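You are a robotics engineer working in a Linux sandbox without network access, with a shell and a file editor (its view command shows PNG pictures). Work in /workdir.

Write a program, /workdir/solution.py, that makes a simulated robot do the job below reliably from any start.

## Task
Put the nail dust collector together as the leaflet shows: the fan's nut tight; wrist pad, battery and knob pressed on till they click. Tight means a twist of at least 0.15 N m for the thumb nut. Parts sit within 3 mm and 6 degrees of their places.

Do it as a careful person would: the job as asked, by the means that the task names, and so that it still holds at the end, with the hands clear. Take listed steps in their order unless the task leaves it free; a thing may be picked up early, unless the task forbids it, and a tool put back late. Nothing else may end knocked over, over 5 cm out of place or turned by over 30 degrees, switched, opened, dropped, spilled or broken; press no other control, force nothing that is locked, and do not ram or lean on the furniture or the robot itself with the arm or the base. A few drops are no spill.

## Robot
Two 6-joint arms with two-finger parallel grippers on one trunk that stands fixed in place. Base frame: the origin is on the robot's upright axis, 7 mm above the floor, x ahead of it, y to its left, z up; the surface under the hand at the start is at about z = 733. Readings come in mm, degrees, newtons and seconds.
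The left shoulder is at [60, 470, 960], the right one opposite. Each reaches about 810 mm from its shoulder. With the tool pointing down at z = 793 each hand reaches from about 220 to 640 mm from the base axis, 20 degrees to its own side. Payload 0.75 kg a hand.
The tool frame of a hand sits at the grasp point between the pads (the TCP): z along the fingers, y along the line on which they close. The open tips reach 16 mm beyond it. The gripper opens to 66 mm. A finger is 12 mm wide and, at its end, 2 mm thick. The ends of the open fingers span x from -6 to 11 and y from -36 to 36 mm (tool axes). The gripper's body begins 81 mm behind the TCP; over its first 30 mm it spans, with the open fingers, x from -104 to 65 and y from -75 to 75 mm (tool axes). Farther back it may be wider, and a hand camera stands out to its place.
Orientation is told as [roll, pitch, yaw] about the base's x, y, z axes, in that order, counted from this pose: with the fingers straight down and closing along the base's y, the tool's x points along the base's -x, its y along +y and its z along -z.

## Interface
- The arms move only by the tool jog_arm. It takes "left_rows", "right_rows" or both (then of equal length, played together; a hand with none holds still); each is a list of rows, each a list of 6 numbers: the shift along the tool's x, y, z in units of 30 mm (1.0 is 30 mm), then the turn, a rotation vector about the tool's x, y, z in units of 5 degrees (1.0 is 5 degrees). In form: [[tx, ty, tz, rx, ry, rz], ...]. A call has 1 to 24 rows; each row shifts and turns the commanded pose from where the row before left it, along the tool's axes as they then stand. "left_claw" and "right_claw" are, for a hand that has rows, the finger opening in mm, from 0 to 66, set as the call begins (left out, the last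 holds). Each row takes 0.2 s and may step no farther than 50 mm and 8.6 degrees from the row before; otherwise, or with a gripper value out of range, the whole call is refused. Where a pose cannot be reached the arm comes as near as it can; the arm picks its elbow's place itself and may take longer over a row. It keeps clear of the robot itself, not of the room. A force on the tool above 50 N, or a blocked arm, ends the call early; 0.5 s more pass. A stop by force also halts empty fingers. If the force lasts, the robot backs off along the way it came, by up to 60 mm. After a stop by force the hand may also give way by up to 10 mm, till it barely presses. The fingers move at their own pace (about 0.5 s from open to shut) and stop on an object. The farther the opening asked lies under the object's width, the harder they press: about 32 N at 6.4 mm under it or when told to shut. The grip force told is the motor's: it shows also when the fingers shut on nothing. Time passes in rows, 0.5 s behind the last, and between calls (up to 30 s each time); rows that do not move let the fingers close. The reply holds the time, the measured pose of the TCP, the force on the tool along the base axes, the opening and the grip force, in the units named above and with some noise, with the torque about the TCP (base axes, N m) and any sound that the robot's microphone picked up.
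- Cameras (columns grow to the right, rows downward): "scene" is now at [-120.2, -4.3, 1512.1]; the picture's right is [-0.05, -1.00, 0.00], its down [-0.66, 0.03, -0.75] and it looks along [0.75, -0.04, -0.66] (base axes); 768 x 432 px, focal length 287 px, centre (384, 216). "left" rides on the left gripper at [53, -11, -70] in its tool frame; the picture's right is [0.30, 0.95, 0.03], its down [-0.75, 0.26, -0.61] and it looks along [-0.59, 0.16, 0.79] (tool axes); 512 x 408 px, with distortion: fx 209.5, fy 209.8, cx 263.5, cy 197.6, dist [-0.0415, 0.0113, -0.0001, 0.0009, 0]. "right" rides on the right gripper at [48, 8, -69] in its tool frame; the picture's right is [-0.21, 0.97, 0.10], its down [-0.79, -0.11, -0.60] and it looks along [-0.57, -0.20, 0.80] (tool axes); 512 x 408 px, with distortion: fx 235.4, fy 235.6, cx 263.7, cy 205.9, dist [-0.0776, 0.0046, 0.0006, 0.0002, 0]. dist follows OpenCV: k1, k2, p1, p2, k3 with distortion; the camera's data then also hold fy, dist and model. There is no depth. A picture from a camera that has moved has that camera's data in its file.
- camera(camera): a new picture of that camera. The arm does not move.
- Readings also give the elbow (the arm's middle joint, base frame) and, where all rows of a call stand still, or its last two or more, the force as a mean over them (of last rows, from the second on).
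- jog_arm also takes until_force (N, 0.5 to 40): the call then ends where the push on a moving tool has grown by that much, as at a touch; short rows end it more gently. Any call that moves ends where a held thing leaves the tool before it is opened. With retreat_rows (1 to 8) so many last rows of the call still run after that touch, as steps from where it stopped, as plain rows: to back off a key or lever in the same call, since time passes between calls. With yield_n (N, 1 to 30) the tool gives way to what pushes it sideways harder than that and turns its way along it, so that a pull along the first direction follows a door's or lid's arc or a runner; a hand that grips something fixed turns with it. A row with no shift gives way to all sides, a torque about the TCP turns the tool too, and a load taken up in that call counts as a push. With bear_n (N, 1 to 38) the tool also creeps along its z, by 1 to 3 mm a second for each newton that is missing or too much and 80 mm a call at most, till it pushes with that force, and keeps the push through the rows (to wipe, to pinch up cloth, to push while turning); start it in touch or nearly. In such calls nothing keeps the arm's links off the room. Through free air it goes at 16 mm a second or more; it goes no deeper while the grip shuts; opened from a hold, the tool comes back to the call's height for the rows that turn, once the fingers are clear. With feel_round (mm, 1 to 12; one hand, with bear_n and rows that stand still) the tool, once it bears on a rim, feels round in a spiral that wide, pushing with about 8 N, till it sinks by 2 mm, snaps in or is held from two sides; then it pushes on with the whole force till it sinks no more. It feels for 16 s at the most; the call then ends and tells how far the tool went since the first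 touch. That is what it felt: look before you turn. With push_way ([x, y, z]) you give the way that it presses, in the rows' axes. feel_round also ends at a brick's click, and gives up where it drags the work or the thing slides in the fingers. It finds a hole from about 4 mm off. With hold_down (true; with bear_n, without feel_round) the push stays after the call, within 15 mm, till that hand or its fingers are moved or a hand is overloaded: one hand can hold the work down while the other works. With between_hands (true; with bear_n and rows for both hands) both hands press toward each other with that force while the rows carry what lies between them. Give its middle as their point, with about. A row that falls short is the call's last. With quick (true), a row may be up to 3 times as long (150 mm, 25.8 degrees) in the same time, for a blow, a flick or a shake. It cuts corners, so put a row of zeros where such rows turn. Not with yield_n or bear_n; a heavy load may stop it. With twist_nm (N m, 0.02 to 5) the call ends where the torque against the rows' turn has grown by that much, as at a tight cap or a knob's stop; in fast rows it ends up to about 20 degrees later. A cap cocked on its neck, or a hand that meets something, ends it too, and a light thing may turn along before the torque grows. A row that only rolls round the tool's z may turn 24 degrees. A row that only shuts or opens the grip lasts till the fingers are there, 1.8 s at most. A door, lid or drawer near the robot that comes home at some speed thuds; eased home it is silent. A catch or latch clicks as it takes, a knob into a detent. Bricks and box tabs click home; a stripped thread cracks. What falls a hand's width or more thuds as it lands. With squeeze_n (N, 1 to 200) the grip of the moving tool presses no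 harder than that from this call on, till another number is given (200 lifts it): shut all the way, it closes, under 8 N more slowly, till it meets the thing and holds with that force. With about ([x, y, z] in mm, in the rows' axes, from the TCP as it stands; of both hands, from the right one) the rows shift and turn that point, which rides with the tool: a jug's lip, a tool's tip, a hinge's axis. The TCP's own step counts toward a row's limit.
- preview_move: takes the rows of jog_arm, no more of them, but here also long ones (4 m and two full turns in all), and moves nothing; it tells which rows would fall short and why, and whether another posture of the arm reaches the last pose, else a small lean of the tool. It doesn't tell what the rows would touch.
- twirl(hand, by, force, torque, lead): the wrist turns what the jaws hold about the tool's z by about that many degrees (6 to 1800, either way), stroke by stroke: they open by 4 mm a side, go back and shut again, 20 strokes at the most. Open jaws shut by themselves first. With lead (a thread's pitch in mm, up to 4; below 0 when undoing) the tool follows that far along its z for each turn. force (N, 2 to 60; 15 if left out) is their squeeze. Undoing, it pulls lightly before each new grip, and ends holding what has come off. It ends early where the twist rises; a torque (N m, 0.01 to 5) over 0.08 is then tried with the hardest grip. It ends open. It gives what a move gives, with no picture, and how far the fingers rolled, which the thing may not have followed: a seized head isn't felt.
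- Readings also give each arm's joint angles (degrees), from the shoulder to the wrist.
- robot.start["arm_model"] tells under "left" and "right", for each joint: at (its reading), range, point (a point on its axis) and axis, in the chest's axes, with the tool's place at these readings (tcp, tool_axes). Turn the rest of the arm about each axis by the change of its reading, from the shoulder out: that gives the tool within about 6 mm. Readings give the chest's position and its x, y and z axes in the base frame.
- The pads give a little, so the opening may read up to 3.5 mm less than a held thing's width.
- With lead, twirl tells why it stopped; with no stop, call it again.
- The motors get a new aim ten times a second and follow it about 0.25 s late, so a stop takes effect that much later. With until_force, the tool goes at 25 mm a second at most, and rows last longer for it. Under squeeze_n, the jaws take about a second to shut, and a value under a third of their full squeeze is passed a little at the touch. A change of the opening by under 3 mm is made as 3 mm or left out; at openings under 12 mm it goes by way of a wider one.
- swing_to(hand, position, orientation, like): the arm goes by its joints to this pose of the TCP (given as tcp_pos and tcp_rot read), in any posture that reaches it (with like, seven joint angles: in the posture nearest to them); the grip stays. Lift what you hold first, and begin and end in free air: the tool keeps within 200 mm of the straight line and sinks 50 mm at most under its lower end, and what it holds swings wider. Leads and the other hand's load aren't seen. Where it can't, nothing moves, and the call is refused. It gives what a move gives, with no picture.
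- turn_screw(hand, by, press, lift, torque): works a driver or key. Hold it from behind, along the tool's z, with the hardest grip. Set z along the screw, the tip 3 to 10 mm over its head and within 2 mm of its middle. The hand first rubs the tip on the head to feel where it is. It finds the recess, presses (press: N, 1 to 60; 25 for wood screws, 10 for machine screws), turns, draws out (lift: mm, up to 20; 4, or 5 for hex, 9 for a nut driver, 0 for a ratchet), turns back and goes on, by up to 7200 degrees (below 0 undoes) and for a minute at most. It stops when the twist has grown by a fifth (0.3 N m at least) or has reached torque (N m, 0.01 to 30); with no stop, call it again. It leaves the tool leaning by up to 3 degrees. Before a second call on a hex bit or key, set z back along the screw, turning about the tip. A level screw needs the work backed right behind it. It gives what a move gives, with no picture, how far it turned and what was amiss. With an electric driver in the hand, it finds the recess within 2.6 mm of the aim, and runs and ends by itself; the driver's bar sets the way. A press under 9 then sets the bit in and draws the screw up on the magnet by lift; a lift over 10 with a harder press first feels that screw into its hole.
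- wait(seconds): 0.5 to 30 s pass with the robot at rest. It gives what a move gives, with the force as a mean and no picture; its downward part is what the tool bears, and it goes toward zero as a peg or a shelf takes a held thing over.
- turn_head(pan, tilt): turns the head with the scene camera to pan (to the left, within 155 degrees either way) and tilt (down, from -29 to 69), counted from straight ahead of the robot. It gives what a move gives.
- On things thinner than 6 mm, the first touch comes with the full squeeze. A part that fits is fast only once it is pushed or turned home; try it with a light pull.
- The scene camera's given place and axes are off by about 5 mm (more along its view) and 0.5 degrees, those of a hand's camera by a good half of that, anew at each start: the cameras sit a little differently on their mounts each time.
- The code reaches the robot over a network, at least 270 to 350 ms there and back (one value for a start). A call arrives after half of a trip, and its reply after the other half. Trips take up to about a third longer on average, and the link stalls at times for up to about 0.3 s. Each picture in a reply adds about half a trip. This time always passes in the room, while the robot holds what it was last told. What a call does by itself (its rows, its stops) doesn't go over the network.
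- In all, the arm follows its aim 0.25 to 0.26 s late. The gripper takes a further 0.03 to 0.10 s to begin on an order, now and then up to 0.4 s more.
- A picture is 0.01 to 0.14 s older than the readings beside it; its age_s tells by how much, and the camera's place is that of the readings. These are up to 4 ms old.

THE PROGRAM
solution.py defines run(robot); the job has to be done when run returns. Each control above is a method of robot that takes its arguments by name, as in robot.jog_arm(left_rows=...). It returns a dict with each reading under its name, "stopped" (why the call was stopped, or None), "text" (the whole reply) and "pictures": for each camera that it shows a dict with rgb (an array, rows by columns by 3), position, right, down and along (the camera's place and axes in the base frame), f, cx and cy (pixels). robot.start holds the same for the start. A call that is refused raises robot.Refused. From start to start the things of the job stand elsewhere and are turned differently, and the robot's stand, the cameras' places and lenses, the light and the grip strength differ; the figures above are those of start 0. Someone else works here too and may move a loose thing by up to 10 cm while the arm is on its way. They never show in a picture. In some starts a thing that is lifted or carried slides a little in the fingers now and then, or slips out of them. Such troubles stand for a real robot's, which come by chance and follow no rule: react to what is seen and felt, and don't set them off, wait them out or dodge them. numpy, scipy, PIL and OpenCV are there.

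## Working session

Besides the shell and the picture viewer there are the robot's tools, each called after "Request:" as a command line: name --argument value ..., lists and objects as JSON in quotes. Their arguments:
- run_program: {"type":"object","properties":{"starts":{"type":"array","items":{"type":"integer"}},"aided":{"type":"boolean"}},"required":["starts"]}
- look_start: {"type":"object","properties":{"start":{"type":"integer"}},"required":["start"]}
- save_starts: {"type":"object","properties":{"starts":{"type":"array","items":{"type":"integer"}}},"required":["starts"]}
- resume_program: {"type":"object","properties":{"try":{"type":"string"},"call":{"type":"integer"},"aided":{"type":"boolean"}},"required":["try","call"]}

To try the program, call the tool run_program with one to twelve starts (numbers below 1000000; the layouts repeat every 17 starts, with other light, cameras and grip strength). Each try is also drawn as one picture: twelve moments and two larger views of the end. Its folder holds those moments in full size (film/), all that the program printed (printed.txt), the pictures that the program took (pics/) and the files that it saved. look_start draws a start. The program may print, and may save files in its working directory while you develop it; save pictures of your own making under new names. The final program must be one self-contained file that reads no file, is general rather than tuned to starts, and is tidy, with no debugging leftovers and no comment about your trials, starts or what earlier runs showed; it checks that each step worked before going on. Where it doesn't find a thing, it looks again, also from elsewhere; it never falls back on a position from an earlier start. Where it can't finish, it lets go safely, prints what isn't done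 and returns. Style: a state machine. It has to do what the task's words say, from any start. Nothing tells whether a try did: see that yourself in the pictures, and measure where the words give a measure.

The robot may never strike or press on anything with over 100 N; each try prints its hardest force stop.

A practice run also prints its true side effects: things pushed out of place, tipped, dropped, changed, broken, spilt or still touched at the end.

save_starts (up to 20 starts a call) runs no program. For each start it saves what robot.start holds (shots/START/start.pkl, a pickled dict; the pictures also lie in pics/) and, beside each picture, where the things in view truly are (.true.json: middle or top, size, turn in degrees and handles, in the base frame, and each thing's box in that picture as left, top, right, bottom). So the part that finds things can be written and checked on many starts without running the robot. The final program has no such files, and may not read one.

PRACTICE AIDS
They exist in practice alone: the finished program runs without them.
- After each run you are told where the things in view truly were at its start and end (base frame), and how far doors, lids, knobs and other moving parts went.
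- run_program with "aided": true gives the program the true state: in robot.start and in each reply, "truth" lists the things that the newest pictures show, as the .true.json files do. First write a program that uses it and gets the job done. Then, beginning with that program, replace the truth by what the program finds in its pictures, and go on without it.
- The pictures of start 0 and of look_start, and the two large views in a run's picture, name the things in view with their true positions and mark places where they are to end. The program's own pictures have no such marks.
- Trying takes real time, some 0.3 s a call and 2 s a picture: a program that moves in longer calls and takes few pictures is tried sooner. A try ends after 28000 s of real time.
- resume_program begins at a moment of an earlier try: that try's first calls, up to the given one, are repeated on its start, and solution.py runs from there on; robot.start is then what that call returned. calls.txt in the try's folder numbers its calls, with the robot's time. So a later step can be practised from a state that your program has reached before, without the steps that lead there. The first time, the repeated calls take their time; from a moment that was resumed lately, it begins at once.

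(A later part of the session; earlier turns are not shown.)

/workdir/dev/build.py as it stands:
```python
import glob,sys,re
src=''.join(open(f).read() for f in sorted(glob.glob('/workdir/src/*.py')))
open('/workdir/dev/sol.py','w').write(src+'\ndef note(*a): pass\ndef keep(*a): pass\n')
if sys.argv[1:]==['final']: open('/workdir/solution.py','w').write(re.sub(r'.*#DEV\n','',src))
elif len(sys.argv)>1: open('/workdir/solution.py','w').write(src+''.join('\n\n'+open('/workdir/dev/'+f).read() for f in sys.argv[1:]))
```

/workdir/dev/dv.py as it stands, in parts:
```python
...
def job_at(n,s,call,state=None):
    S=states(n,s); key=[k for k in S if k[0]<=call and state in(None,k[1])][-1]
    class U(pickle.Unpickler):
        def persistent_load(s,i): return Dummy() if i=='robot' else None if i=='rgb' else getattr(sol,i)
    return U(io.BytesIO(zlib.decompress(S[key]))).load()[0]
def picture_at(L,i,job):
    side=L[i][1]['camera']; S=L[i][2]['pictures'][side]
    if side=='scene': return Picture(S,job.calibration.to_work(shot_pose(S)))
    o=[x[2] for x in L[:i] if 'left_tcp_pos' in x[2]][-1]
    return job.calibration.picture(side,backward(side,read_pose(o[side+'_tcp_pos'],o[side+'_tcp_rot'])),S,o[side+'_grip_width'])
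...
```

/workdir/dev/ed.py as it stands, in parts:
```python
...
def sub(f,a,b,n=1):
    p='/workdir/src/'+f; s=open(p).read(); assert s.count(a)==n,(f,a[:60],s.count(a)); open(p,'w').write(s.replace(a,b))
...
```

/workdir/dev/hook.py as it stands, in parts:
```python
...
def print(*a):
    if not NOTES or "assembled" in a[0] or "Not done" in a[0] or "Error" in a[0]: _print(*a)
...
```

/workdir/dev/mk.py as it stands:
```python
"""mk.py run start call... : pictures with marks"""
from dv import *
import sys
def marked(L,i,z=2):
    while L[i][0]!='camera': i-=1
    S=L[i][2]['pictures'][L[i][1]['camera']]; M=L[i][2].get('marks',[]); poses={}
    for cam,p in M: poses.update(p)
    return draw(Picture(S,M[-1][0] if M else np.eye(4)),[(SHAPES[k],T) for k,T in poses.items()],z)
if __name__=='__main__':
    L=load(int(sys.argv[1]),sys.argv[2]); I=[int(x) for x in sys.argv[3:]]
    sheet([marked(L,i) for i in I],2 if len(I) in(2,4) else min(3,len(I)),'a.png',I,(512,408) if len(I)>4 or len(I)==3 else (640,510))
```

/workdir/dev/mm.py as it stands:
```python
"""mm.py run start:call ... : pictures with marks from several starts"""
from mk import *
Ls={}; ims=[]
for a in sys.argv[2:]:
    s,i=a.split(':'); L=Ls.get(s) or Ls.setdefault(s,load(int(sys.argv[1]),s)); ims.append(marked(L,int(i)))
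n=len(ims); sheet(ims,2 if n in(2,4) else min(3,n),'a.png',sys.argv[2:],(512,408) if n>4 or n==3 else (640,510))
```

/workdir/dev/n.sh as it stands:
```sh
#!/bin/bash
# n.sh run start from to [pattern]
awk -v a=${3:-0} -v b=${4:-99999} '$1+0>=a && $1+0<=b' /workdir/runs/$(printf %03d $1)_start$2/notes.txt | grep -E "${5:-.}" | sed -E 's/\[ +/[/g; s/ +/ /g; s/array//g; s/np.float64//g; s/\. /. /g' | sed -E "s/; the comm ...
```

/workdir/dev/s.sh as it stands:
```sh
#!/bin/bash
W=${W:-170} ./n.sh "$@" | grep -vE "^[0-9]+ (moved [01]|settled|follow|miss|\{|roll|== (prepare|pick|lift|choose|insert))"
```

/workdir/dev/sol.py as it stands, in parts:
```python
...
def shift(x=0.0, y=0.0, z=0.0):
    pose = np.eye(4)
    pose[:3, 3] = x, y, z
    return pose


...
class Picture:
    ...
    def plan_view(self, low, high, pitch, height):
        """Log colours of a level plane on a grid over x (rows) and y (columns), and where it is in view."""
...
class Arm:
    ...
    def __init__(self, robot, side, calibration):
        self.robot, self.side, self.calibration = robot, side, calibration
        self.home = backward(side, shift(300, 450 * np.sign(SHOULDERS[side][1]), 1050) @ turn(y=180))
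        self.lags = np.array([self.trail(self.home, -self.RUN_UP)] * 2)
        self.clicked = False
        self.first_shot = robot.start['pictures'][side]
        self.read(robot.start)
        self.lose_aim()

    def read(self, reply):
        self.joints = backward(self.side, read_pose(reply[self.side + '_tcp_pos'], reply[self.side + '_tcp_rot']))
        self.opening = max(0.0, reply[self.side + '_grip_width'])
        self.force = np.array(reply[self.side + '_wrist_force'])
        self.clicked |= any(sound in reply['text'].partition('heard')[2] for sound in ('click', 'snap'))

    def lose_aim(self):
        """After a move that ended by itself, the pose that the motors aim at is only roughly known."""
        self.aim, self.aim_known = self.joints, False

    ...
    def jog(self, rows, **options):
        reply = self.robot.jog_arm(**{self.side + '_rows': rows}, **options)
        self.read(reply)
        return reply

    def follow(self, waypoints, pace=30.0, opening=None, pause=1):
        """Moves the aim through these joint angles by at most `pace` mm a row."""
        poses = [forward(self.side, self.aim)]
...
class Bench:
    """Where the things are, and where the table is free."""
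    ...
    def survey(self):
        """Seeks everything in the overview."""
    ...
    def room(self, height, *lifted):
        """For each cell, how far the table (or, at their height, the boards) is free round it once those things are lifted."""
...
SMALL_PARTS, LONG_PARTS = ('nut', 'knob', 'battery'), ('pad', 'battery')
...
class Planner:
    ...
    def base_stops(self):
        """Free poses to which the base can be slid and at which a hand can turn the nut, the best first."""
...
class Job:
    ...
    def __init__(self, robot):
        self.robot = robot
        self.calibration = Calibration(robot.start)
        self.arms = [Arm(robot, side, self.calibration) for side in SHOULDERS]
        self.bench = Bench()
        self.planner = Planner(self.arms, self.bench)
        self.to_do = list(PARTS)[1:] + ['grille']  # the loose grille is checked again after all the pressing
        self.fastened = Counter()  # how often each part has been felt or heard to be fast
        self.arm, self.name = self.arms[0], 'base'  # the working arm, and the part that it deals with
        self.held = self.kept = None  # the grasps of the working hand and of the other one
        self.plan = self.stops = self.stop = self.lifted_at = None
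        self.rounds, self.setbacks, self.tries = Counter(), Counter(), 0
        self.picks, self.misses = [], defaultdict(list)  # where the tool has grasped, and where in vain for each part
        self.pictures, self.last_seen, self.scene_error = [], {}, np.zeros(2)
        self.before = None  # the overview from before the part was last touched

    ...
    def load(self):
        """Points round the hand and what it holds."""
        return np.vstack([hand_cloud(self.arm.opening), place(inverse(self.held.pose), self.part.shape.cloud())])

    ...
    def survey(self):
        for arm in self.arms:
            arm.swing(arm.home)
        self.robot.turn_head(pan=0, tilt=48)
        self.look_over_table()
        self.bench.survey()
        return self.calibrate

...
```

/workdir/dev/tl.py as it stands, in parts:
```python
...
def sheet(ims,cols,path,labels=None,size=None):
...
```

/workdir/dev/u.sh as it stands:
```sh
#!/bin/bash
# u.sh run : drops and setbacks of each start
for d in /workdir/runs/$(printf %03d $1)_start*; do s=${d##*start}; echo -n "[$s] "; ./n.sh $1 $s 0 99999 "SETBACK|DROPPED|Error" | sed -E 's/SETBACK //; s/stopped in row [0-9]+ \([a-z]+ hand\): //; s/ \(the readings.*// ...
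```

```bash
cd /workdir/dev; cat ed.py | head -30; cat > p.py <<'E'
from ed import *
sub('f_arm',"""        self.clicked = False
        self.first_shot""","""        self.clicked, self.other = False, None
        self.first_shot""")
sub('f_arm',"""        self.read(reply)
        return reply
""","""        self.read(reply)
        if reply['stopped']:
            self.other.lose_aim()  # a stop resets the aims of both arms
        return reply
""")
sub('i_job',"""        self.bench = Bench()
""","""        self.arms[1].other, self.arms[0].other = self.arms
        self.bench = Bench()
""")
E
python p.py; ./s.sh 39 72 440 640 | head -70; python mk.py 39 72 464 470 478 484
```

```text
import re
def sub(f,a,b,n=1):
    p='/workdir/src/'+f; s=open(p).read(); assert s.count(a)==n,(f,a[:60],s.count(a)); open(p,'w').write(s.replace(a,b))
def redef(f,new):
    """replaces the def/class of the same name and indent"""
    p='/workdir/src/'+f; s=open(p).read(); new=new.strip('\n'); ind,kind,name=re.match(r'( *)(def|class) (\w+)',new).groups()
    m=re.findall(rf'^{ind}{kind} {name}\b.*\n(?:(?:\n)*{ind} +.*\n)*',s,re.M); assert len(m)==1,(name,len(m)); open(p,'w').write(s.replace(m[0],new+'\n'))
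def drop(f,name,ind=''):
    p='/workdir/src/'+f; s=open(p).read(); m=re.findall(rf'^{ind}(?:def|class) {name}\b.*\n(?:(?:\n)*{ind} +.*\n)*\n*',s,re.M); assert len(m)==1,(name,len(m)); open(p,'w').write(s.replace(m[0],''))
_redef=redef
def redef(f,new):
    """several defs: those that do not exist yet go in beside their neighbour"""
    s=open('/workdir/src/'+f).read(); new=new.strip('\n'); ind=re.match(' *',new).group()
    names=re.findall(rf'^{ind}(?:def|class) (\w+)',new,re.M)
    old=[m for n in names for m in re.findall(rf'^{ind}(?:def|class) {n}\b.*\n(?:(?:\n)*{ind} +.*\n)*',s,re.M)]; assert old,names
    for m in old[1:]: s=re.sub(r'\n\n?'*0+r'\n+'+re.escape(m),'\n',s,1)
    assert s.count(old[0])==1,names; open('/workdir/src/'+f,'w').write(s.replace(old[0],new+'\n'))
441 recognise grille 0.60 260 260 [579. 739.4 51.2 27.9 60.7 54.5] moved 58.10 True
444 recognise grille 0.95 279 279 [633.3 -84.4 2.8 -2.7 2.3 85.6] moved 1.27 True
446 track grille 0.99 0.99 274 all 0.97 553 [0.1 -0.1 -0.1 -0.2 0.1 0 ]
446 near pad 0.75 72 [-1.9 -7.4 -3.5 0 0 4. ]
446 near right board 0.58 73 [1.4 0.3 -1.3 0 0 -0.2]
446 near knob 0.40 44 [0.4 1. -0.8 -0.7 0 0 ]
446 relay 17.38 Counter({'table': 144, 'seat': 2})
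446 plan 17.38 right tilt 50.58 skew (-14, -15) at [0 7.3 23.2]
452 track grille 0.96 0.96 241 all 0.96 241 [0.9 -0.1 -0.8 0.2 -0.1 0 ]
461 track grille 0.92 0.92 196 all 0.92 438 [0 -0.2 0 0.2 0.2 0.1]
464 hold (0, 15) 0.17 0.36 192 [4.3 -2.9 -0.2 -3.5 -12.1 -1.4] w 33.70
464 == carry grille right
464 == align grille right
465 SETBACK stopped in row 21 (right hand): the held thing left the tool
465 == recover grille right
469 == find grille right
471 recognise grille 0.73 284 284 [551.5 5. 5.1 0 0 146.2] moved 50.15 True
474 recognise grille 0.80 140 240 [623.1 725. 45.8 46.5 56.3 79.5] moved 61.92 True
476 track grille 0.16 0.71 60 all 0.71 60 [0.7 -3.6 19.1 23.6 1. 5. ]
476 relay inf Counter({'table': 142, 'seat': 2})
476 SETBACK no grasp reaches it
476 == recover grille left
481 == find grille left
483 recognise grille 0.91 120 120 [551.4 0.6 7.3 0 0 56.9] moved 680.86 True
486 track grille 0.51 0.51 284 all 0.55 404 [0.5 -1.1 0 0 -0.2 -0.6]
486 near left board 0.90 96 [1.9 3.3 -1.5 0 0.1 -0.7]
486 near pad 0.44 129 [4.6 -4.1 2.2 0 0 1.4]
486 near right board 0.62 155 [2. 0 -0.3 0 0 -0.2]
486 near knob 0.45 71 [0.2 -0.8 -2.1 5.3 0 0 ]
486 relay 8.21 Counter({'table': 136, 'seat': 2})
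486 plan 8.21 left tilt 40.06 skew (7, 0) at [0 5.4 24.2]
489 track grille 0.36 0.40 253 all 0.37 656 [1.8 2.1 2.4 -0.2 0.2 -0.1]
489 SETBACK it is not where it was
489 == recover grille left
495 == check duct left
497 track base 0.76 0.77 175 all 0.77 175 [-2.2 -0.2 0 0 0 -0.9]
497 host base 0.75 175 [0 0 0 0 0 -0.]
497 check 0.88 170 [0.4 0 -1. -0.1 0.1 0.1] (T([-38. , -0.2, 55.5]), 0.0, 0)
499 == find grille left
502 recognise grille 0.76 284 284 [552.6 1.8 6.1 0 -0.2 146.3] moved 1.33 True
504 track grille 0.73 0.73 284 all 0.75 568 [0.3 0.3 2.7 -0.2 0.1 0 ]
504 near pad 0.55 116 [-2.8 -7.8 -1.9 0 0 5.5]
504 near right board 0.58 251 [-0.9 0.2 -0.2 0 -0.1 -0.2]
504 near battery 0.85 133 [2.7 -2.1 3.1 0 1.6 0 ]
504 relay 8.86 Counter({'table': 144, 'seat': 2})
504 plan 8.86 left tilt 40.06 skew (7, 0) at [5.4 0 24.2]
507 track grille 0.48 0.70 251 all 0.67 818 [0.6 -0.6 1.8 0.3 0 -0.2]
510 track grille 0.25 0.29 202 all 0.47 738 [-0.6 -0.1 -0.6 -1.1 -0.1 0.3]
510 SETBACK it is not where it was
510 == recover grille left
516 == find grille left
518 recognise grille 0.91 111 120 [548.8 -0.6 7.1 0 0 56.9] moved 692.45 True
521 recognise grille 0.77 284 284 [550.7 1.1 6.4 0.1 -0.5 146.4] moved 1.85 True
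523 track grille 0.50 0.50 284 all 0.54 396 [1.3 -1.4 0.4 -0.2 0 -0.5]
525 track grille 0.75 0.78 284 all 0.71 568 [0.1 0.3 2.6 0 0.3 0.1]
525 near pad 0.59 114 [-1.3 -9. -1.3 0 0 6.4]
525 near right board 0.58 253 [-1.3 0.1 0.1 0 -0.1 -0.2]
525 near battery 0.85 124 [3.7 -2.2 2.7 0 1.3 0 ]
525 relay 10.11 Counter({'table': 146, 'seat': 2})
525 plan 10.11 right tilt 40.40 skew (-7, -15) at [0 5.4 24.2]
527 path 15 15 35 -0.13
531 track grille 0.49 0.64 248 all 0.65 249 [-6.5 -0.6 1.5 0.7 -0.3 -0.1]
545 track grille 0.27 0.37 226 all 0.35 483 [0.2 -3.3 -1.3 -3.5 0.1 -0.2]
545 SETBACK it is not where it was
545 == recover grille right
551 == find grille right
553 recognise grille 0.92 120 120 [554.4 6.5 7.5 0 0 53.4] moved 681.11 True
556 recognise grille 0.76 284 284 [556. 6.7 5.7 -0.2 0.3 143. ] moved 8.76 True
558 track grille 0.50 0.50 284 all 0.54 404 [0.2 -1.7 -0.4 -0.2 0.1 -0.4]
558 near left board 0.88 92 [1.4 3.7 -1.4 0 0.1 -0.8]Traceback (most recent call last):
  File "/workdir/dev/p.py", line 2, in <module>
    sub('f_arm',"""        self.clicked = False
    ~~~^^^^^^^^^^^^^^^^^^^^^^^^^^^^^^^^^^^^^^^^
            self.first_shot""","""        self.clicked, self.other = False, None
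            ^^^^^^^^^^^^^^^^^^^^^^^^^^^^^^^^^^^^^^^^^^^^^^^^^^^^^^^^^^^^^^^^^^^^
            self.first_shot""")
            ^^^^^^^^^^^^^^^^^^^
  File "/workdir/dev/ed.py", line 3, in sub
    p='/workdir/src/'+f; s=open(p).read(); assert s.count(a)==n,(f,a[:60],s.count(a)); open(p,'w').write(s.replace(a,b))
                           ~~~~^^^
FileNotFoundError: [Errno 2] No such file or directory: '/workdir/src/f_arm'
```

View /workdir/pics/a.png

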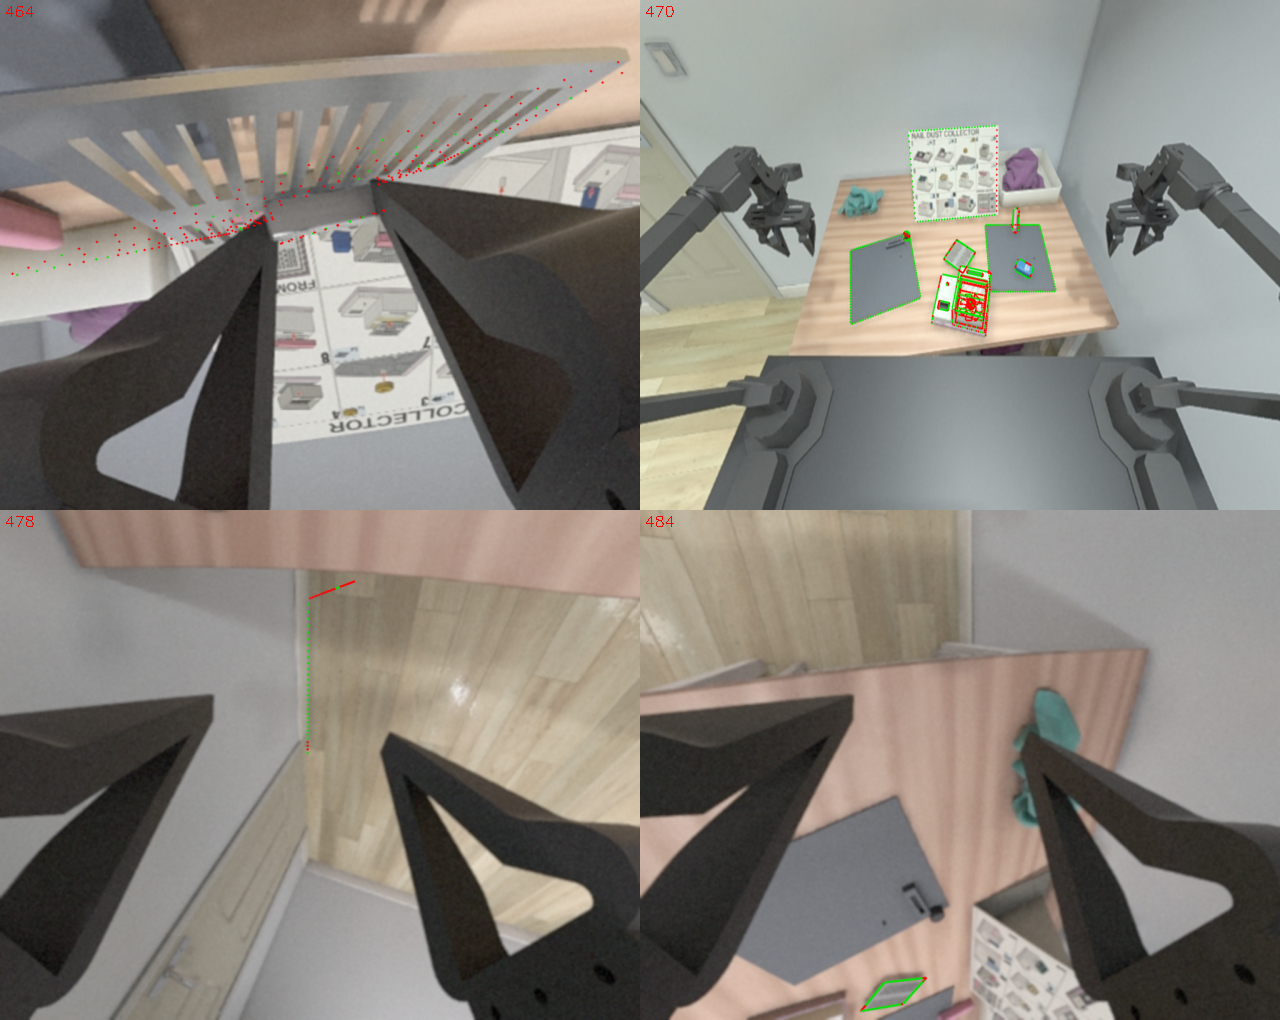

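```bash
cd /workdir/dev; sed -i -E "s/sub\('(f_arm|i_job)'/sub('\1.py'/" p.py; python p.py; ./u.sh 39 | grep 72; ./s.sh 39 72 395 441 | head -30; python mk.py 39 72 446 505 508 511; sed -n '/^def grille/,/^$/p;/^Rest/,$p' ../src/c_parts.py | head -120
```

```text
[72]  | 154 something is in the way x3 | 465 the held thing left the tool | 476 no grasp reaches it | 489 it is not where it was x4 | 599 it is not in the fingers x2 | 637 no grasp reaches it x3
397 leant [52 52 0] [0.1 -0.4 -1.4 0.6 -1.8 -0.2] [-3.6 5.4 3. ]
398 entered [1.1 0.8 13.9 -1.4 0.2 -0.1] [1.8 -0.8 0.9] (T([-37.4, 12.3, 96.9]), 0.0, 1)
399 sink [-0.5 -0.3 11.7 -0.4 0.2 0 ] [-4.4 5.1 1.3] (T([-38.2, 11.1, 94.9]), 0.0, 0)
400 hold kept 0.77 0.77 148 [0 0 0 0 0 -0.] w 6.30
400 sunk [-0.5 -0.3 11.7 -0.4 0.2 -0.1] (T([-38.2, 11.1, 93.9]), 0.0, 0)
401 sink [-1.4 -1.3 10.1 -0.4 0.3 0 ] [-5.1 8.4 4.2] (T([-39. , 9.9, 92.9]), 0.0, 1)
402 hold kept 0.74 0.74 148 [0 0 0 0 0 0.] w 6.30
403 push 6 [1.4 -1. 4.3] [-1. 2.3 -8. ] False
404 push 11 [-3.8 8.5 15.7] [-0.9 2.4 -10.8] False
405 in [0.8 0.2 -0.7 0.7 -0.8 -0.1] (T([-37.2, 11.3, 82.8]), 0.0, 0)
407 == check yellow filter left
409 track base 0.74 0.74 294 all 0.74 294 [0.8 0.1 0 0 0 -0.4]
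409 host duct 0.67 199 [0.1 0.1 0 0 0 0.1]
409 check 0.87 243 [-0.5 -0.2 -0.5 0 0 0.2] (T([-38.2, 11.1, 82.8]), 0.0, 0)
411 == find grille left
414 recognise grille 0.97 276 284 [632.1 -85.1 2.9 -3. 2.4 85.2] moved 2.02 False
416 track grille 0.97 0.97 284 all 0.97 560 [0 0.1 0 0 0.1 0 ]
416 near pad 0.60 166 [-2.6 -10 -0.8 0 0 5.5]
416 near right board 0.53 271 [-0.6 0.3 -0.7 0 -0.1 -0.2]
416 relay 13.42 Counter({'table': 144, 'seat': 2})
416 plan 13.42 right tilt 40.67 skew (-14, 15) at [0 5.4 24.2]
422 track grille 0.94 0.94 228 all 0.94 228 [1.1 -0.3 -0.8 0.4 -0.3 -0.1]
429 SETBACK something is in the way
429 == recover grille right
435 == find grille right
437 recognise grille 0.79 156 240 [625. 728.2 51.3 55.3 51.7 91.9] moved 66.38 True
439 track grille 0.20 0.47 60 all 0.28 100 [6.5 3. 0 23.6 -0.5 -9.2]
441 recognise grille 0.60 260 260 [579. 739.4 51.2 27.9 60.7 54.5] moved 58.10 True
def grille_shape():
    shape = Shape(Box((-52.2, -52.2, 0), (52.2, 52.2, 4.6)), Box((-17, -2.9, 0), (17, 2.9, 15.4)))
    shape.rectangle((0, 0, 4.6), (52.2, 52.2), (30, 30))
    shape.fine = True
    for x, y in itertools.product((np.arange(12) - 5.5) * 7.7, (-27, 27)):
        shape.rectangle((x, y, 4.6), (1.9, 18.1), (1, 2), DARK)
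    shape.rectangle((0, 0, 15.4), (17, 2.9), (8, 2))
    return shape

Rest = namedtuple('Rest', 'pose period cost', defaults=(0.0,))
# The tool's pose in the part's frame, the part's width there, and the cost of choosing this grasp.
Grasp = namedtuple('Grasp', 'pose width cost')
# seat: the pose in the host's frame; turns: the yaws that it may have there; entry: how far above the
# seat it meets its guide; hold: how it is fastened; foot: the half sides of the rectangle that goes into a close
# guide, below zero for one that goes over it.
Part = namedtuple('Part', 'shape rests grasps host seat turns entry hold foot', defaults=(None, None))


def grasps(point, bite, width, yaws, tilts=range(-50, 51, 10), cost=0.0, tilt_cost=1.0):
    """Grasps from above with the fingertips `bite` beyond the point, tilted about the closing line."""
    found = []
    for yaw, tilt in itertools.product(yaws, tilts):
        sag = PAD_HALF * abs(math.sin(math.radians(tilt))) - bite * (1 - math.cos(math.radians(tilt)))
        pose = shift(*point) @ shift(z=max(sag, 0)) @ turn(z=yaw) @ turn(y=180 + tilt) @ shift(-PAD_MIDDLE, 0, bite - TIP)
        found.append(Grasp(pose, width, cost + tilt_cost * (tilt / 30) ** 2))
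    return found


def regrasps(frame, found):
    """Grasps of a part that lies another way up, as the frame tells."""
    return [grasp._replace(pose=inverse(frame) @ grasp.pose) for grasp in found]


def upright(period):
    return [Rest(np.eye(4), period)]


def filter_part(tint, height):
    by_frame = [grasp for x, y in itertools.product((-50, 50), (-22, 22)) for grasp in grasps((x, y, 11.8), 3.7, 4, CROSSWISE, cost=2)]
    return Part(filter_shape(tint), upright(180), grasps((0, 0, 11.8), 3.7, 7.4, HALVES) + by_frame, 'duct', shift(0, FAN[1], height),
                HALVES, 77.2 - height, 'friction', (52, 52))


def wheel_part(shape, height, bite, has_back, *seating):
    """The nut or the knob. Grasps from which the camera looks along its axis cost more, as its tilt does not show then."""
    top = shape.cloud()[:, 2].max()
    side, back = shift(-top / 2, 0, 13.3) @ turn(y=90), shift(z=top) @ turn(y=180)
    rests = [Rest(np.eye(4), 0), Rest(side, 360, 3)]
    choices = grasps((0, 0, height), bite, 26.7, ROUND, range(-60, 1, 10)) + grasps((0, 0, height), bite, 26.7, ROUND, range(15, 61, 15), 2)
    if has_back:
        rests.append(Rest(back, 0, 3))
        choices += regrasps(back, grasps((0, 0, height), bite, 26.7, ROUND, (-55, -40, 40, 55), tilt_cost=0))
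    return Part(shape, rests, choices, *seating)


def pad_part():
    side, other_side = shift(0, 16, 13.4) @ turn(x=90), shift(0, -16, 13.4) @ turn(x=-90)
    back, tilts = shift(z=32) @ turn(x=180), range(-40, 41, 20)
    choices = grasps((0, 0, 22), 6, 26.6, HALVES)
    for x in (-43, 43):
        choices += grasps((x, 0, 22), 6, 26.6, HALVES, tilts, 2) + regrasps(back, grasps((x, 0, 10.5), 6, 26.6, HALVES, tilts))
        choices += regrasps(side, grasps((x, -5.5, 13.4), 6, 21, HALVES, tilts))
        choices += regrasps(other_side, grasps((x, 5.5, 13.4), 6, 21, HALVES, tilts))
    return Part(pad_shape(), [Rest(np.eye(4), 180, 4), Rest(side, 360), Rest(back, 180)], choices, 'duct', shift(0, -57.4, 66.2),
                HALVES, 11, 'click', (29, 4.3))


def battery_part():
    rests = [Rest(shift(0, -34, 11.4) @ turn(x=-90), 180), Rest(np.eye(4), 180, 1), Rest(shift(-34, 0, 19) @ turn(y=90), 180, 2)]
    choices = (grasps((0, 0, 50), 7, 38.4, CROSSWISE, range(-120, 121, 10), tilt_cost=0.1) + grasps((0, 0, 55), 10, 23.2, HALVES)
               + regrasps(shift(z=68) @ turn(y=180), grasps((0, 0, 50), 7, 38.4, CROSSWISE, (-110, -90, -70, 70, 90, 110), tilt_cost=0))
               + grasps((0, 0, 18), 5, 23.2, HALVES, (-110, -90, -70, 70, 90, 110), tilt_cost=0))
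    return Part(battery_shape(), rests, choices, 'base', shift(*WELL, 17.1), HALVES, 23.3, 'click', (19, 11.4))


ROUND, HALVES, CROSSWISE = range(0, 360, 15), (0, 180), (90, 270)
PARTS = {
    'base': Part(base_shape(), upright(360), grasps((*FAN, 36), 8, 7.6, ROUND), None, None, (), 0),
    'rotor': Part(rotor_shape(), upright(360 / 7), grasps((0, 0, 15.7), 3.5, 32.6, ROUND), 'base', shift(*FAN, 21.8),
                  ROUND, 31.7),
    'nut': wheel_part(nut_shape(), 7.5, 5, False, 'base', shift(*FAN, 41.3), ROUND, 12.2, 'screw'),
    'duct': Part(duct_shape(), upright(360),
                 [grasp for point, width, yaws in (((56.5, -5, 65), 8, CROSSWISE), ((-56.5, -5, 65), 8, CROSSWISE),
                                                   ((0, 68.1, 65), 8, HALVES), ((0, -56.5, 65), 31, HALVES))
                  for grasp in grasps(point, 12, width, yaws)],
                 'base', shift(FAN[0], 0, 17.1), (0,), 5.4, foot=(-56, -66)),
    'teal filter': filter_part(TEAL, 43.2),
    'yellow filter': filter_part(YELLOW, 58.8),
    'grille': Part(grille_shape(), upright(180), grasps((0, 0, 11), 4.2, 5.8, HALVES) + grasps((0, 0, 11), 4.2, 34, CROSSWISE, cost=2),
                   'duct', shift(0, FAN[1], 74.8), HALVES, 2.4, foot=(52, 52)),
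    'pad': pad_part(),
    'battery': battery_part(),
    'knob': wheel_part(wheel_shape(17.4, DARK, CHARCOAL, 3.1), 11, 6, True, 'base', shift(*PIN, 40.4), ROUND, 9.1, 'click'),
}
BOARDS = {'left board': 1, 'right board': -1}
SHAPES = {'trunk': Shape(Box((100, -700, 0), (178, 700, 140))), 'leaflet': leaflet_shape(),
          'left board': board_shape((71.3, -23.4)),
          'right board': board_shape((78.9, 38), Box((22.8, 92.7, BOARD), (109, 115.7, 18.5))),
          **{name: part.shape for name, part in PARTS.items()}}
```

View /workdir/pics/a.png

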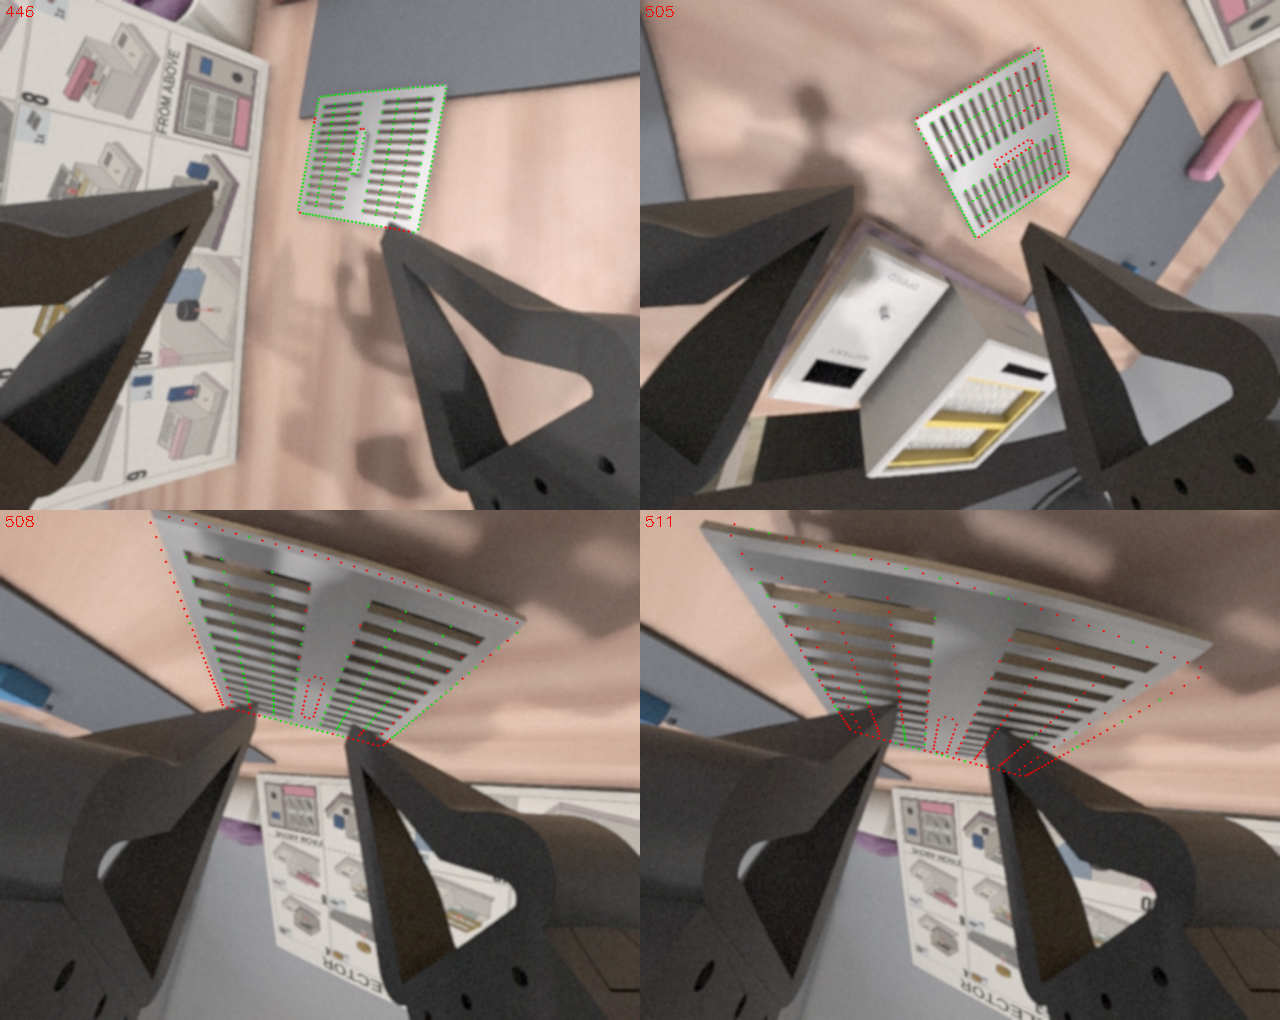

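```bash
cd /workdir/dev; ./u.sh 39 | grep -E "79|80"; ./s.sh 39 79 420 525 | grep -E "grille|SETBACK|plan|relay" | head -24; python - <<'E'
from dv import *
L=load(39,79)
for i in (461,462,519):
    o=L[i][2]
    if 'text' in o and L[i][0]!='camera': print(i,o['stopped'],[ (k,o[k]) for k in o if 'tcp' in k or 'elbow' in k or 'joint' in k or 'wrist_force' in k])
E
./s.sh 39 80 30 60 | head -12; python mm.py 39 79:440 79:463 80:40 80:4
```

```text
[79]  | 234 something is in the way | 367 no grasp reaches it x3 | 409 it is not where it was | 424 no grasp reaches it x3 | 462 the arm was blocked | 484 no grasp reaches it x2 | 519 the arm was blocked (forearm on something outside) | 531 no grasp reaches it
[80]  | 37 there is no free place within reach x14
[84]  | 60 something is in the way | 66 it cannot be seated as it is held | 136 the held thing left the tool | 279 something is in the way
420 recognise grille 0.70 252 252 [769.5 -675.7 73.8 37.8 -94.1 109.2] moved 31.24 True
422 recognise grille 0.40 156 267 [644.1 -536. 82.9 106.9 13.2 132.4] moved 77.25 True
424 track grille 0.11 0.82 41 all 0.82 41 [-0.1 -2.5 -20.6 7.4 0.8 -3.7]
424 relay inf Counter({'table': 142, 'seat': 2})
424 SETBACK no grasp reaches it
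424 == recover grille right
429 == find grille right
432 recognise grille 1.00 32 62 [826.1 -660.6 85.7 51.5 -110.8 113.1] moved 54.44 True
434 track grille 0.06 0.06 33 all 0.44 65 [-0.2 -0.5 0 0 0 0.1]
436 recognise grille 0.67 71 72 [771.2 -650.6 71.9 41.4 -82. 114.8] moved 11.87 True
438 recognise grille 0.95 60 70 [617.4 -449.6 50.1 45.3 50.6 53.8] moved 17.99 True
440 track grille 0.20 0.85 27 all 0.63 50 [1.9 2.4 -0.4 24. 8.6 18.6]
440 relay inf Counter({'table': 150, 'seat': 2})
440 SETBACK no grasp reaches it
440 == recover grille right
445 == find grille right
447 recognise grille 0.65 268 268 [574.6 -683.4 59.3 71.8 -51.2 59. ] moved 46.41 True
449 recognise grille 0.79 36 36 [640.1 -457.3 50.3 123.8 -7.3 123.8] moved 18.34 True
451 track grille 0.08 0.73 52 all 0.73 52 [-0.8 5.7 -12.9 0 0 0 ]
451 relay inf Counter({'table': 146, 'seat': 2})
451 SETBACK no grasp reaches it
451 == recover grille right
456 == find grille right
458 recognise grille 1.00 65 97 [677.6 -683.3 41.9 83.2 -24.7 29.9] moved 42.91 True
461 None [('left_tcp_pos', [298.2, 451.7, 1049.0]), ('left_tcp_rot', [-0.1, 0.3, 0.0]), ('left_wrist_force', [3.0, 0.1, 0.0]), ('left_joint angles', [4.3, -22.5, 0.0, 114.6, 0.1, 88.2, 4.3]), ('left_elbow', [-0.0, 474.0, 1260.0]), ('right_tcp_pos', [622.7, -643.2, 932.7]), ('right_tcp_rot', [25.2, -33.2, 4.1]), ('right_wrist_force', [-5.2, 4.5, 0.0]), ('right_joint angles', [-29.4, 42.2, 0.0, 59.0, 41.5, 71.3, -52.4]), ('right_elbow', [274.2, -591.0, 1141.9]), ("right joints allow a turn about the tool's z of", [220.0, -120.0])]
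462 stopped in row 12 (right hand): the arm was blocked; the commanded pose is now the measured one [('left_tcp_pos', [298.2, 451.6, 1048.9]), ('left_tcp_rot', [-0.1, 0.3, 0.0]), ('left_wrist_force', [-1.3, -0.6, -0.5]), ('left_joint angles', [4.3, -22.5, 0.0, 114.7, 0.1, 88.2, 4.3]), ('left_elbow', [-0.0, 474.0, 1260.0]), ('right_tcp_pos', [650.1, -636.5, 964.4]), ('right_tcp_rot', [-41.3, -43.8, 96.0]), ('right_wrist_force', [-0.1, 0.1, 0.1]), ('right_joint angles', [-31.1, 45.0, 0.0, 56.0, 58.8, 71.7, -126.1]), ('right_elbow', [278.0, -600.9, 1130.1]), ("right joints allow a turn about the tool's z of", [300.0, -50.0])]
519 stopped in row 24 (right hand): the arm was blocked (forearm on something outside); the commanded pose is now the measured one [('left_tcp_pos', [298.2, 451.8, 1049.1]), ('left_tcp_rot', [-0.1, 0.3, 0.0]), ('left_wrist_force', [-0.3, -0.1, -1.4]), ('left_joint angles', [4.3, -22.5, 0.0, 114.6, 0.1, 88.2, 4.3]), ('left_elbow', [-0.2, 474.8, 1259.9]), ('right_tcp_pos', [623.9, -617.8, 997.8]), ('right_tcp_rot', [75.9, -21.2, -38.5]), ('right_wrist_force', [-0.1, 4.0, 3.6]), ('right_joint angles', [-33.9, 39.9, 0.0, 71.4, 81.0, 76.4, -40.9]), ('right_elbow', [258.0, -603.0, 1152.0]), ("right joints allow a turn about the tool's z of", [210.0, -130.0])]
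31 recognise base 0.89 310 328 [550.4 -37.3 -0.3 0.2 0.2 -84.9] moved 1.02 False
33 recognise base 0.95 251 330 [549.5 -38. 0 0.1 0 -85. ] moved 0.48 False
33 calibrated 743.18 207.35 {'name': 'dust collector base', 'centre': [546.0, -40.0, 770.0], 'size': [208.0, 158.0, 54.0], 'yaw': -85.0, 'tilt': 0, 'foot_top_z': [743.0, 
33 == calibrate_overview base left
36 scene 0.79 [-10.2 -10 ]
37 == make_room base left
37 SETBACK there is no free place within reach
37 == recover base left
40 == make_room base left
40 SETBACK there is no free place within reach
40 == recover base left
43 == make_room base left
```

View /workdir/pics/a.png

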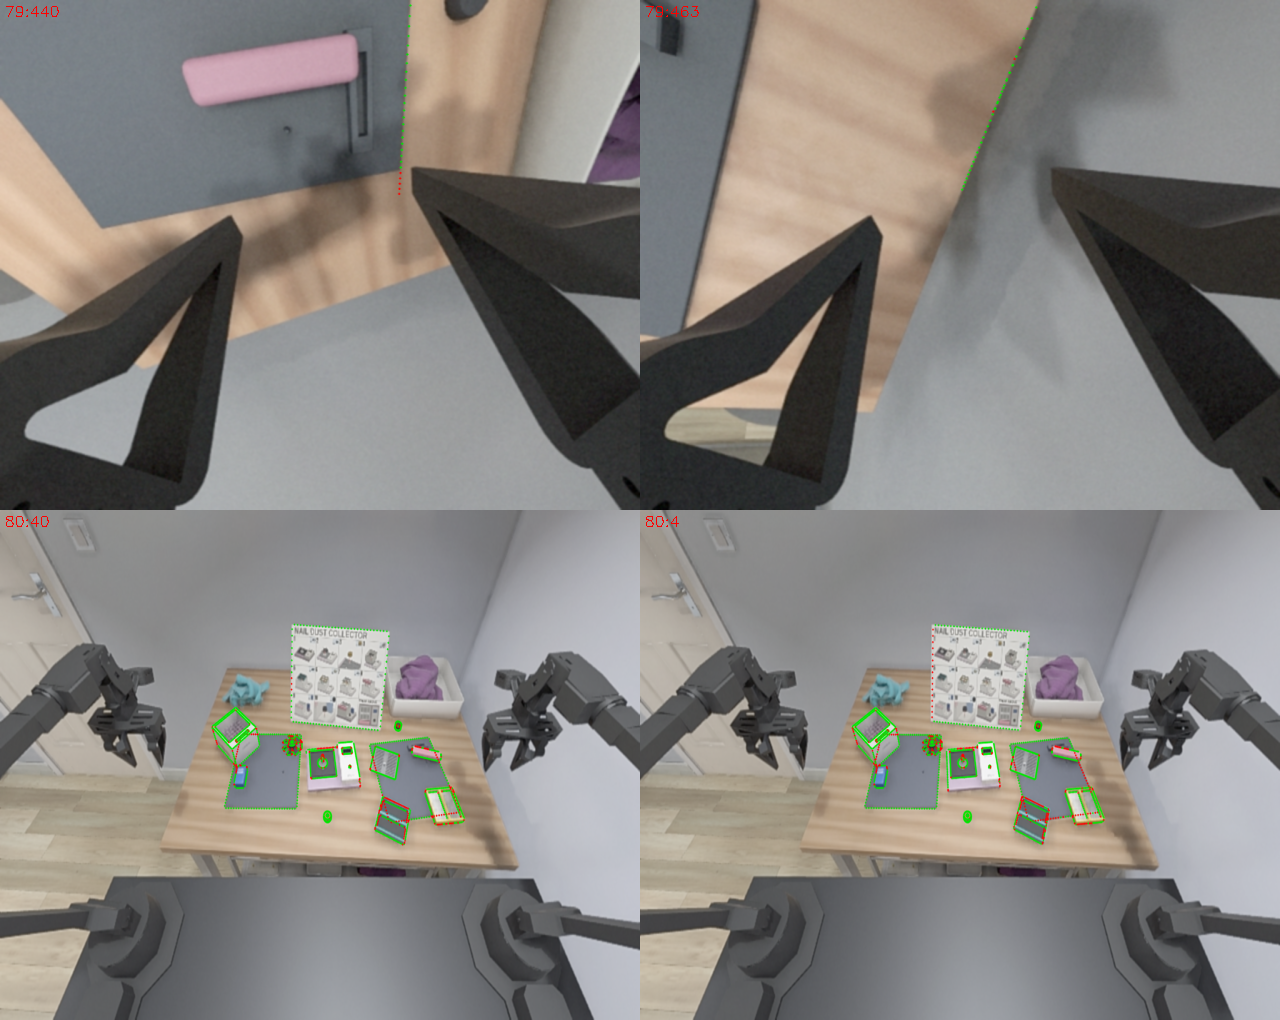

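```bash
cd /workdir/dev; python build.py; cat lay.py | head -20; cat > q1.py <<'E'
from dv import *
L=load(39,80); J=job_at(39,80,37); B=J.bench
B.overview=picture_at(L,36,J); B.overview=Picture(L[36][2]['pictures']['scene'],shift(*-J.scene_error)@B.overview.pose); B.survey()
c,sh=B.overview.plan_view(B.LOW,B.HIGH,B.PITCH,0)
r=B.room(0,'base',*SMALL_PARTS)
def im(m): return np.repeat((np.clip(m,0,1)*255).astype(np.uint8)[...,None],3,2)
ims=[np.clip(np.exp(c)/np.exp(c).max()*300,0,255).astype(np.uint8),im(B.things),im(r/60),im(B.beyond/200)]
sheet([cv2.resize(i[::-1,::-1].copy(),None,fx=2,fy=2,interpolation=0) for i in ims],2,'a.png',['a','things','room','beyond'],(700,320))
print(len(J.planner.base_stops()),{k:v[:3,3].round() for k,v in B.poses.items()})
E
python q1.py
```

```text
from vis0 import *
import json,sys
def things(s):
    out={}
    for f in sorted(glob.glob(f'/workdir/shots/{s}/pics/*.true.json')):
        t=json.load(open(f)); t=t.get('things',t) if isinstance(t,dict) else t
        for x in t: out[x['name']]=x
    return out
def top(T,k=.3):
    im=np.full((int(800*k),int(1340*k),3),255,np.uint8); f=lambda p:(int((670-p[1])*k),int((1000-p[0])*k))
    for s in (-1,1): cv2.circle(im,f((60,470*s)),int(585*k),(200,200,255),1)
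    col=dict(base=(200,0,200),duct=(120,120,120),teal=(0,170,150),yellow=(220,180,0),grille=(60,60,60),nut=(255,120,0),knob=(0,0,0),rotor=(0,0,0),pad=(255,100,150),battery=(0,0,255))
    for n,t in T.items():
        kk=key(n); c=np.array(t.get('centre',t.get('top'))); sz=np.array(t['size']); R=Rz(t.get('yaw',0))[:2,:2]
        if kk in('rotor','nut','knob'): cv2.circle(im,f(c),int(sz[0]/2*k),col[kk],1 if kk=='rotor' else -1); continue
        if kk=='battery': sz=[38,67]
        P=[f(c[:2]+R@[a*sz[0]/2,b*sz[1]/2]) for a,b in((-1,-1),(1,-1),(1,1),(-1,1))]
        cv2.polylines(im,[np.array(P)],True,col.get(kk,(170,200,170)),1)
        if kk=='base': cv2.circle(im,f(c[:2]+R@[-38.5,11.5]),3,col[kk],-1); cv2.circle(im,f(c[:2]+R@[65,34]),3,(0,0,255),1)
    return im
0 {'base': array([550., -38.,   0.]), 'left board': array([553., 236.,  -0.]), 'right board': array([ 524., -361.,    0.]), 'trunk': array([0., 0., 0.]), 'leaflet': array([837., -68.,   0.]), 'yellow filter': array([ 415., -457.,    3.]), 'teal filter': array([ 370., -255.,    3.]), 'duct': array([649., 375.,   3.]), 'pad': array([ 594., -438.,    3.]), 'battery': array([546., 332.,  14.]), 'nut': array([380., -16.,   3.]), 'grille': array([ 574., -263.,    3.]), 'rotor': array([646., 135.,   3.]), 'knob': array([ 732., -351.,    3.]), 'clutter': array([0., 0., 0.])}
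```

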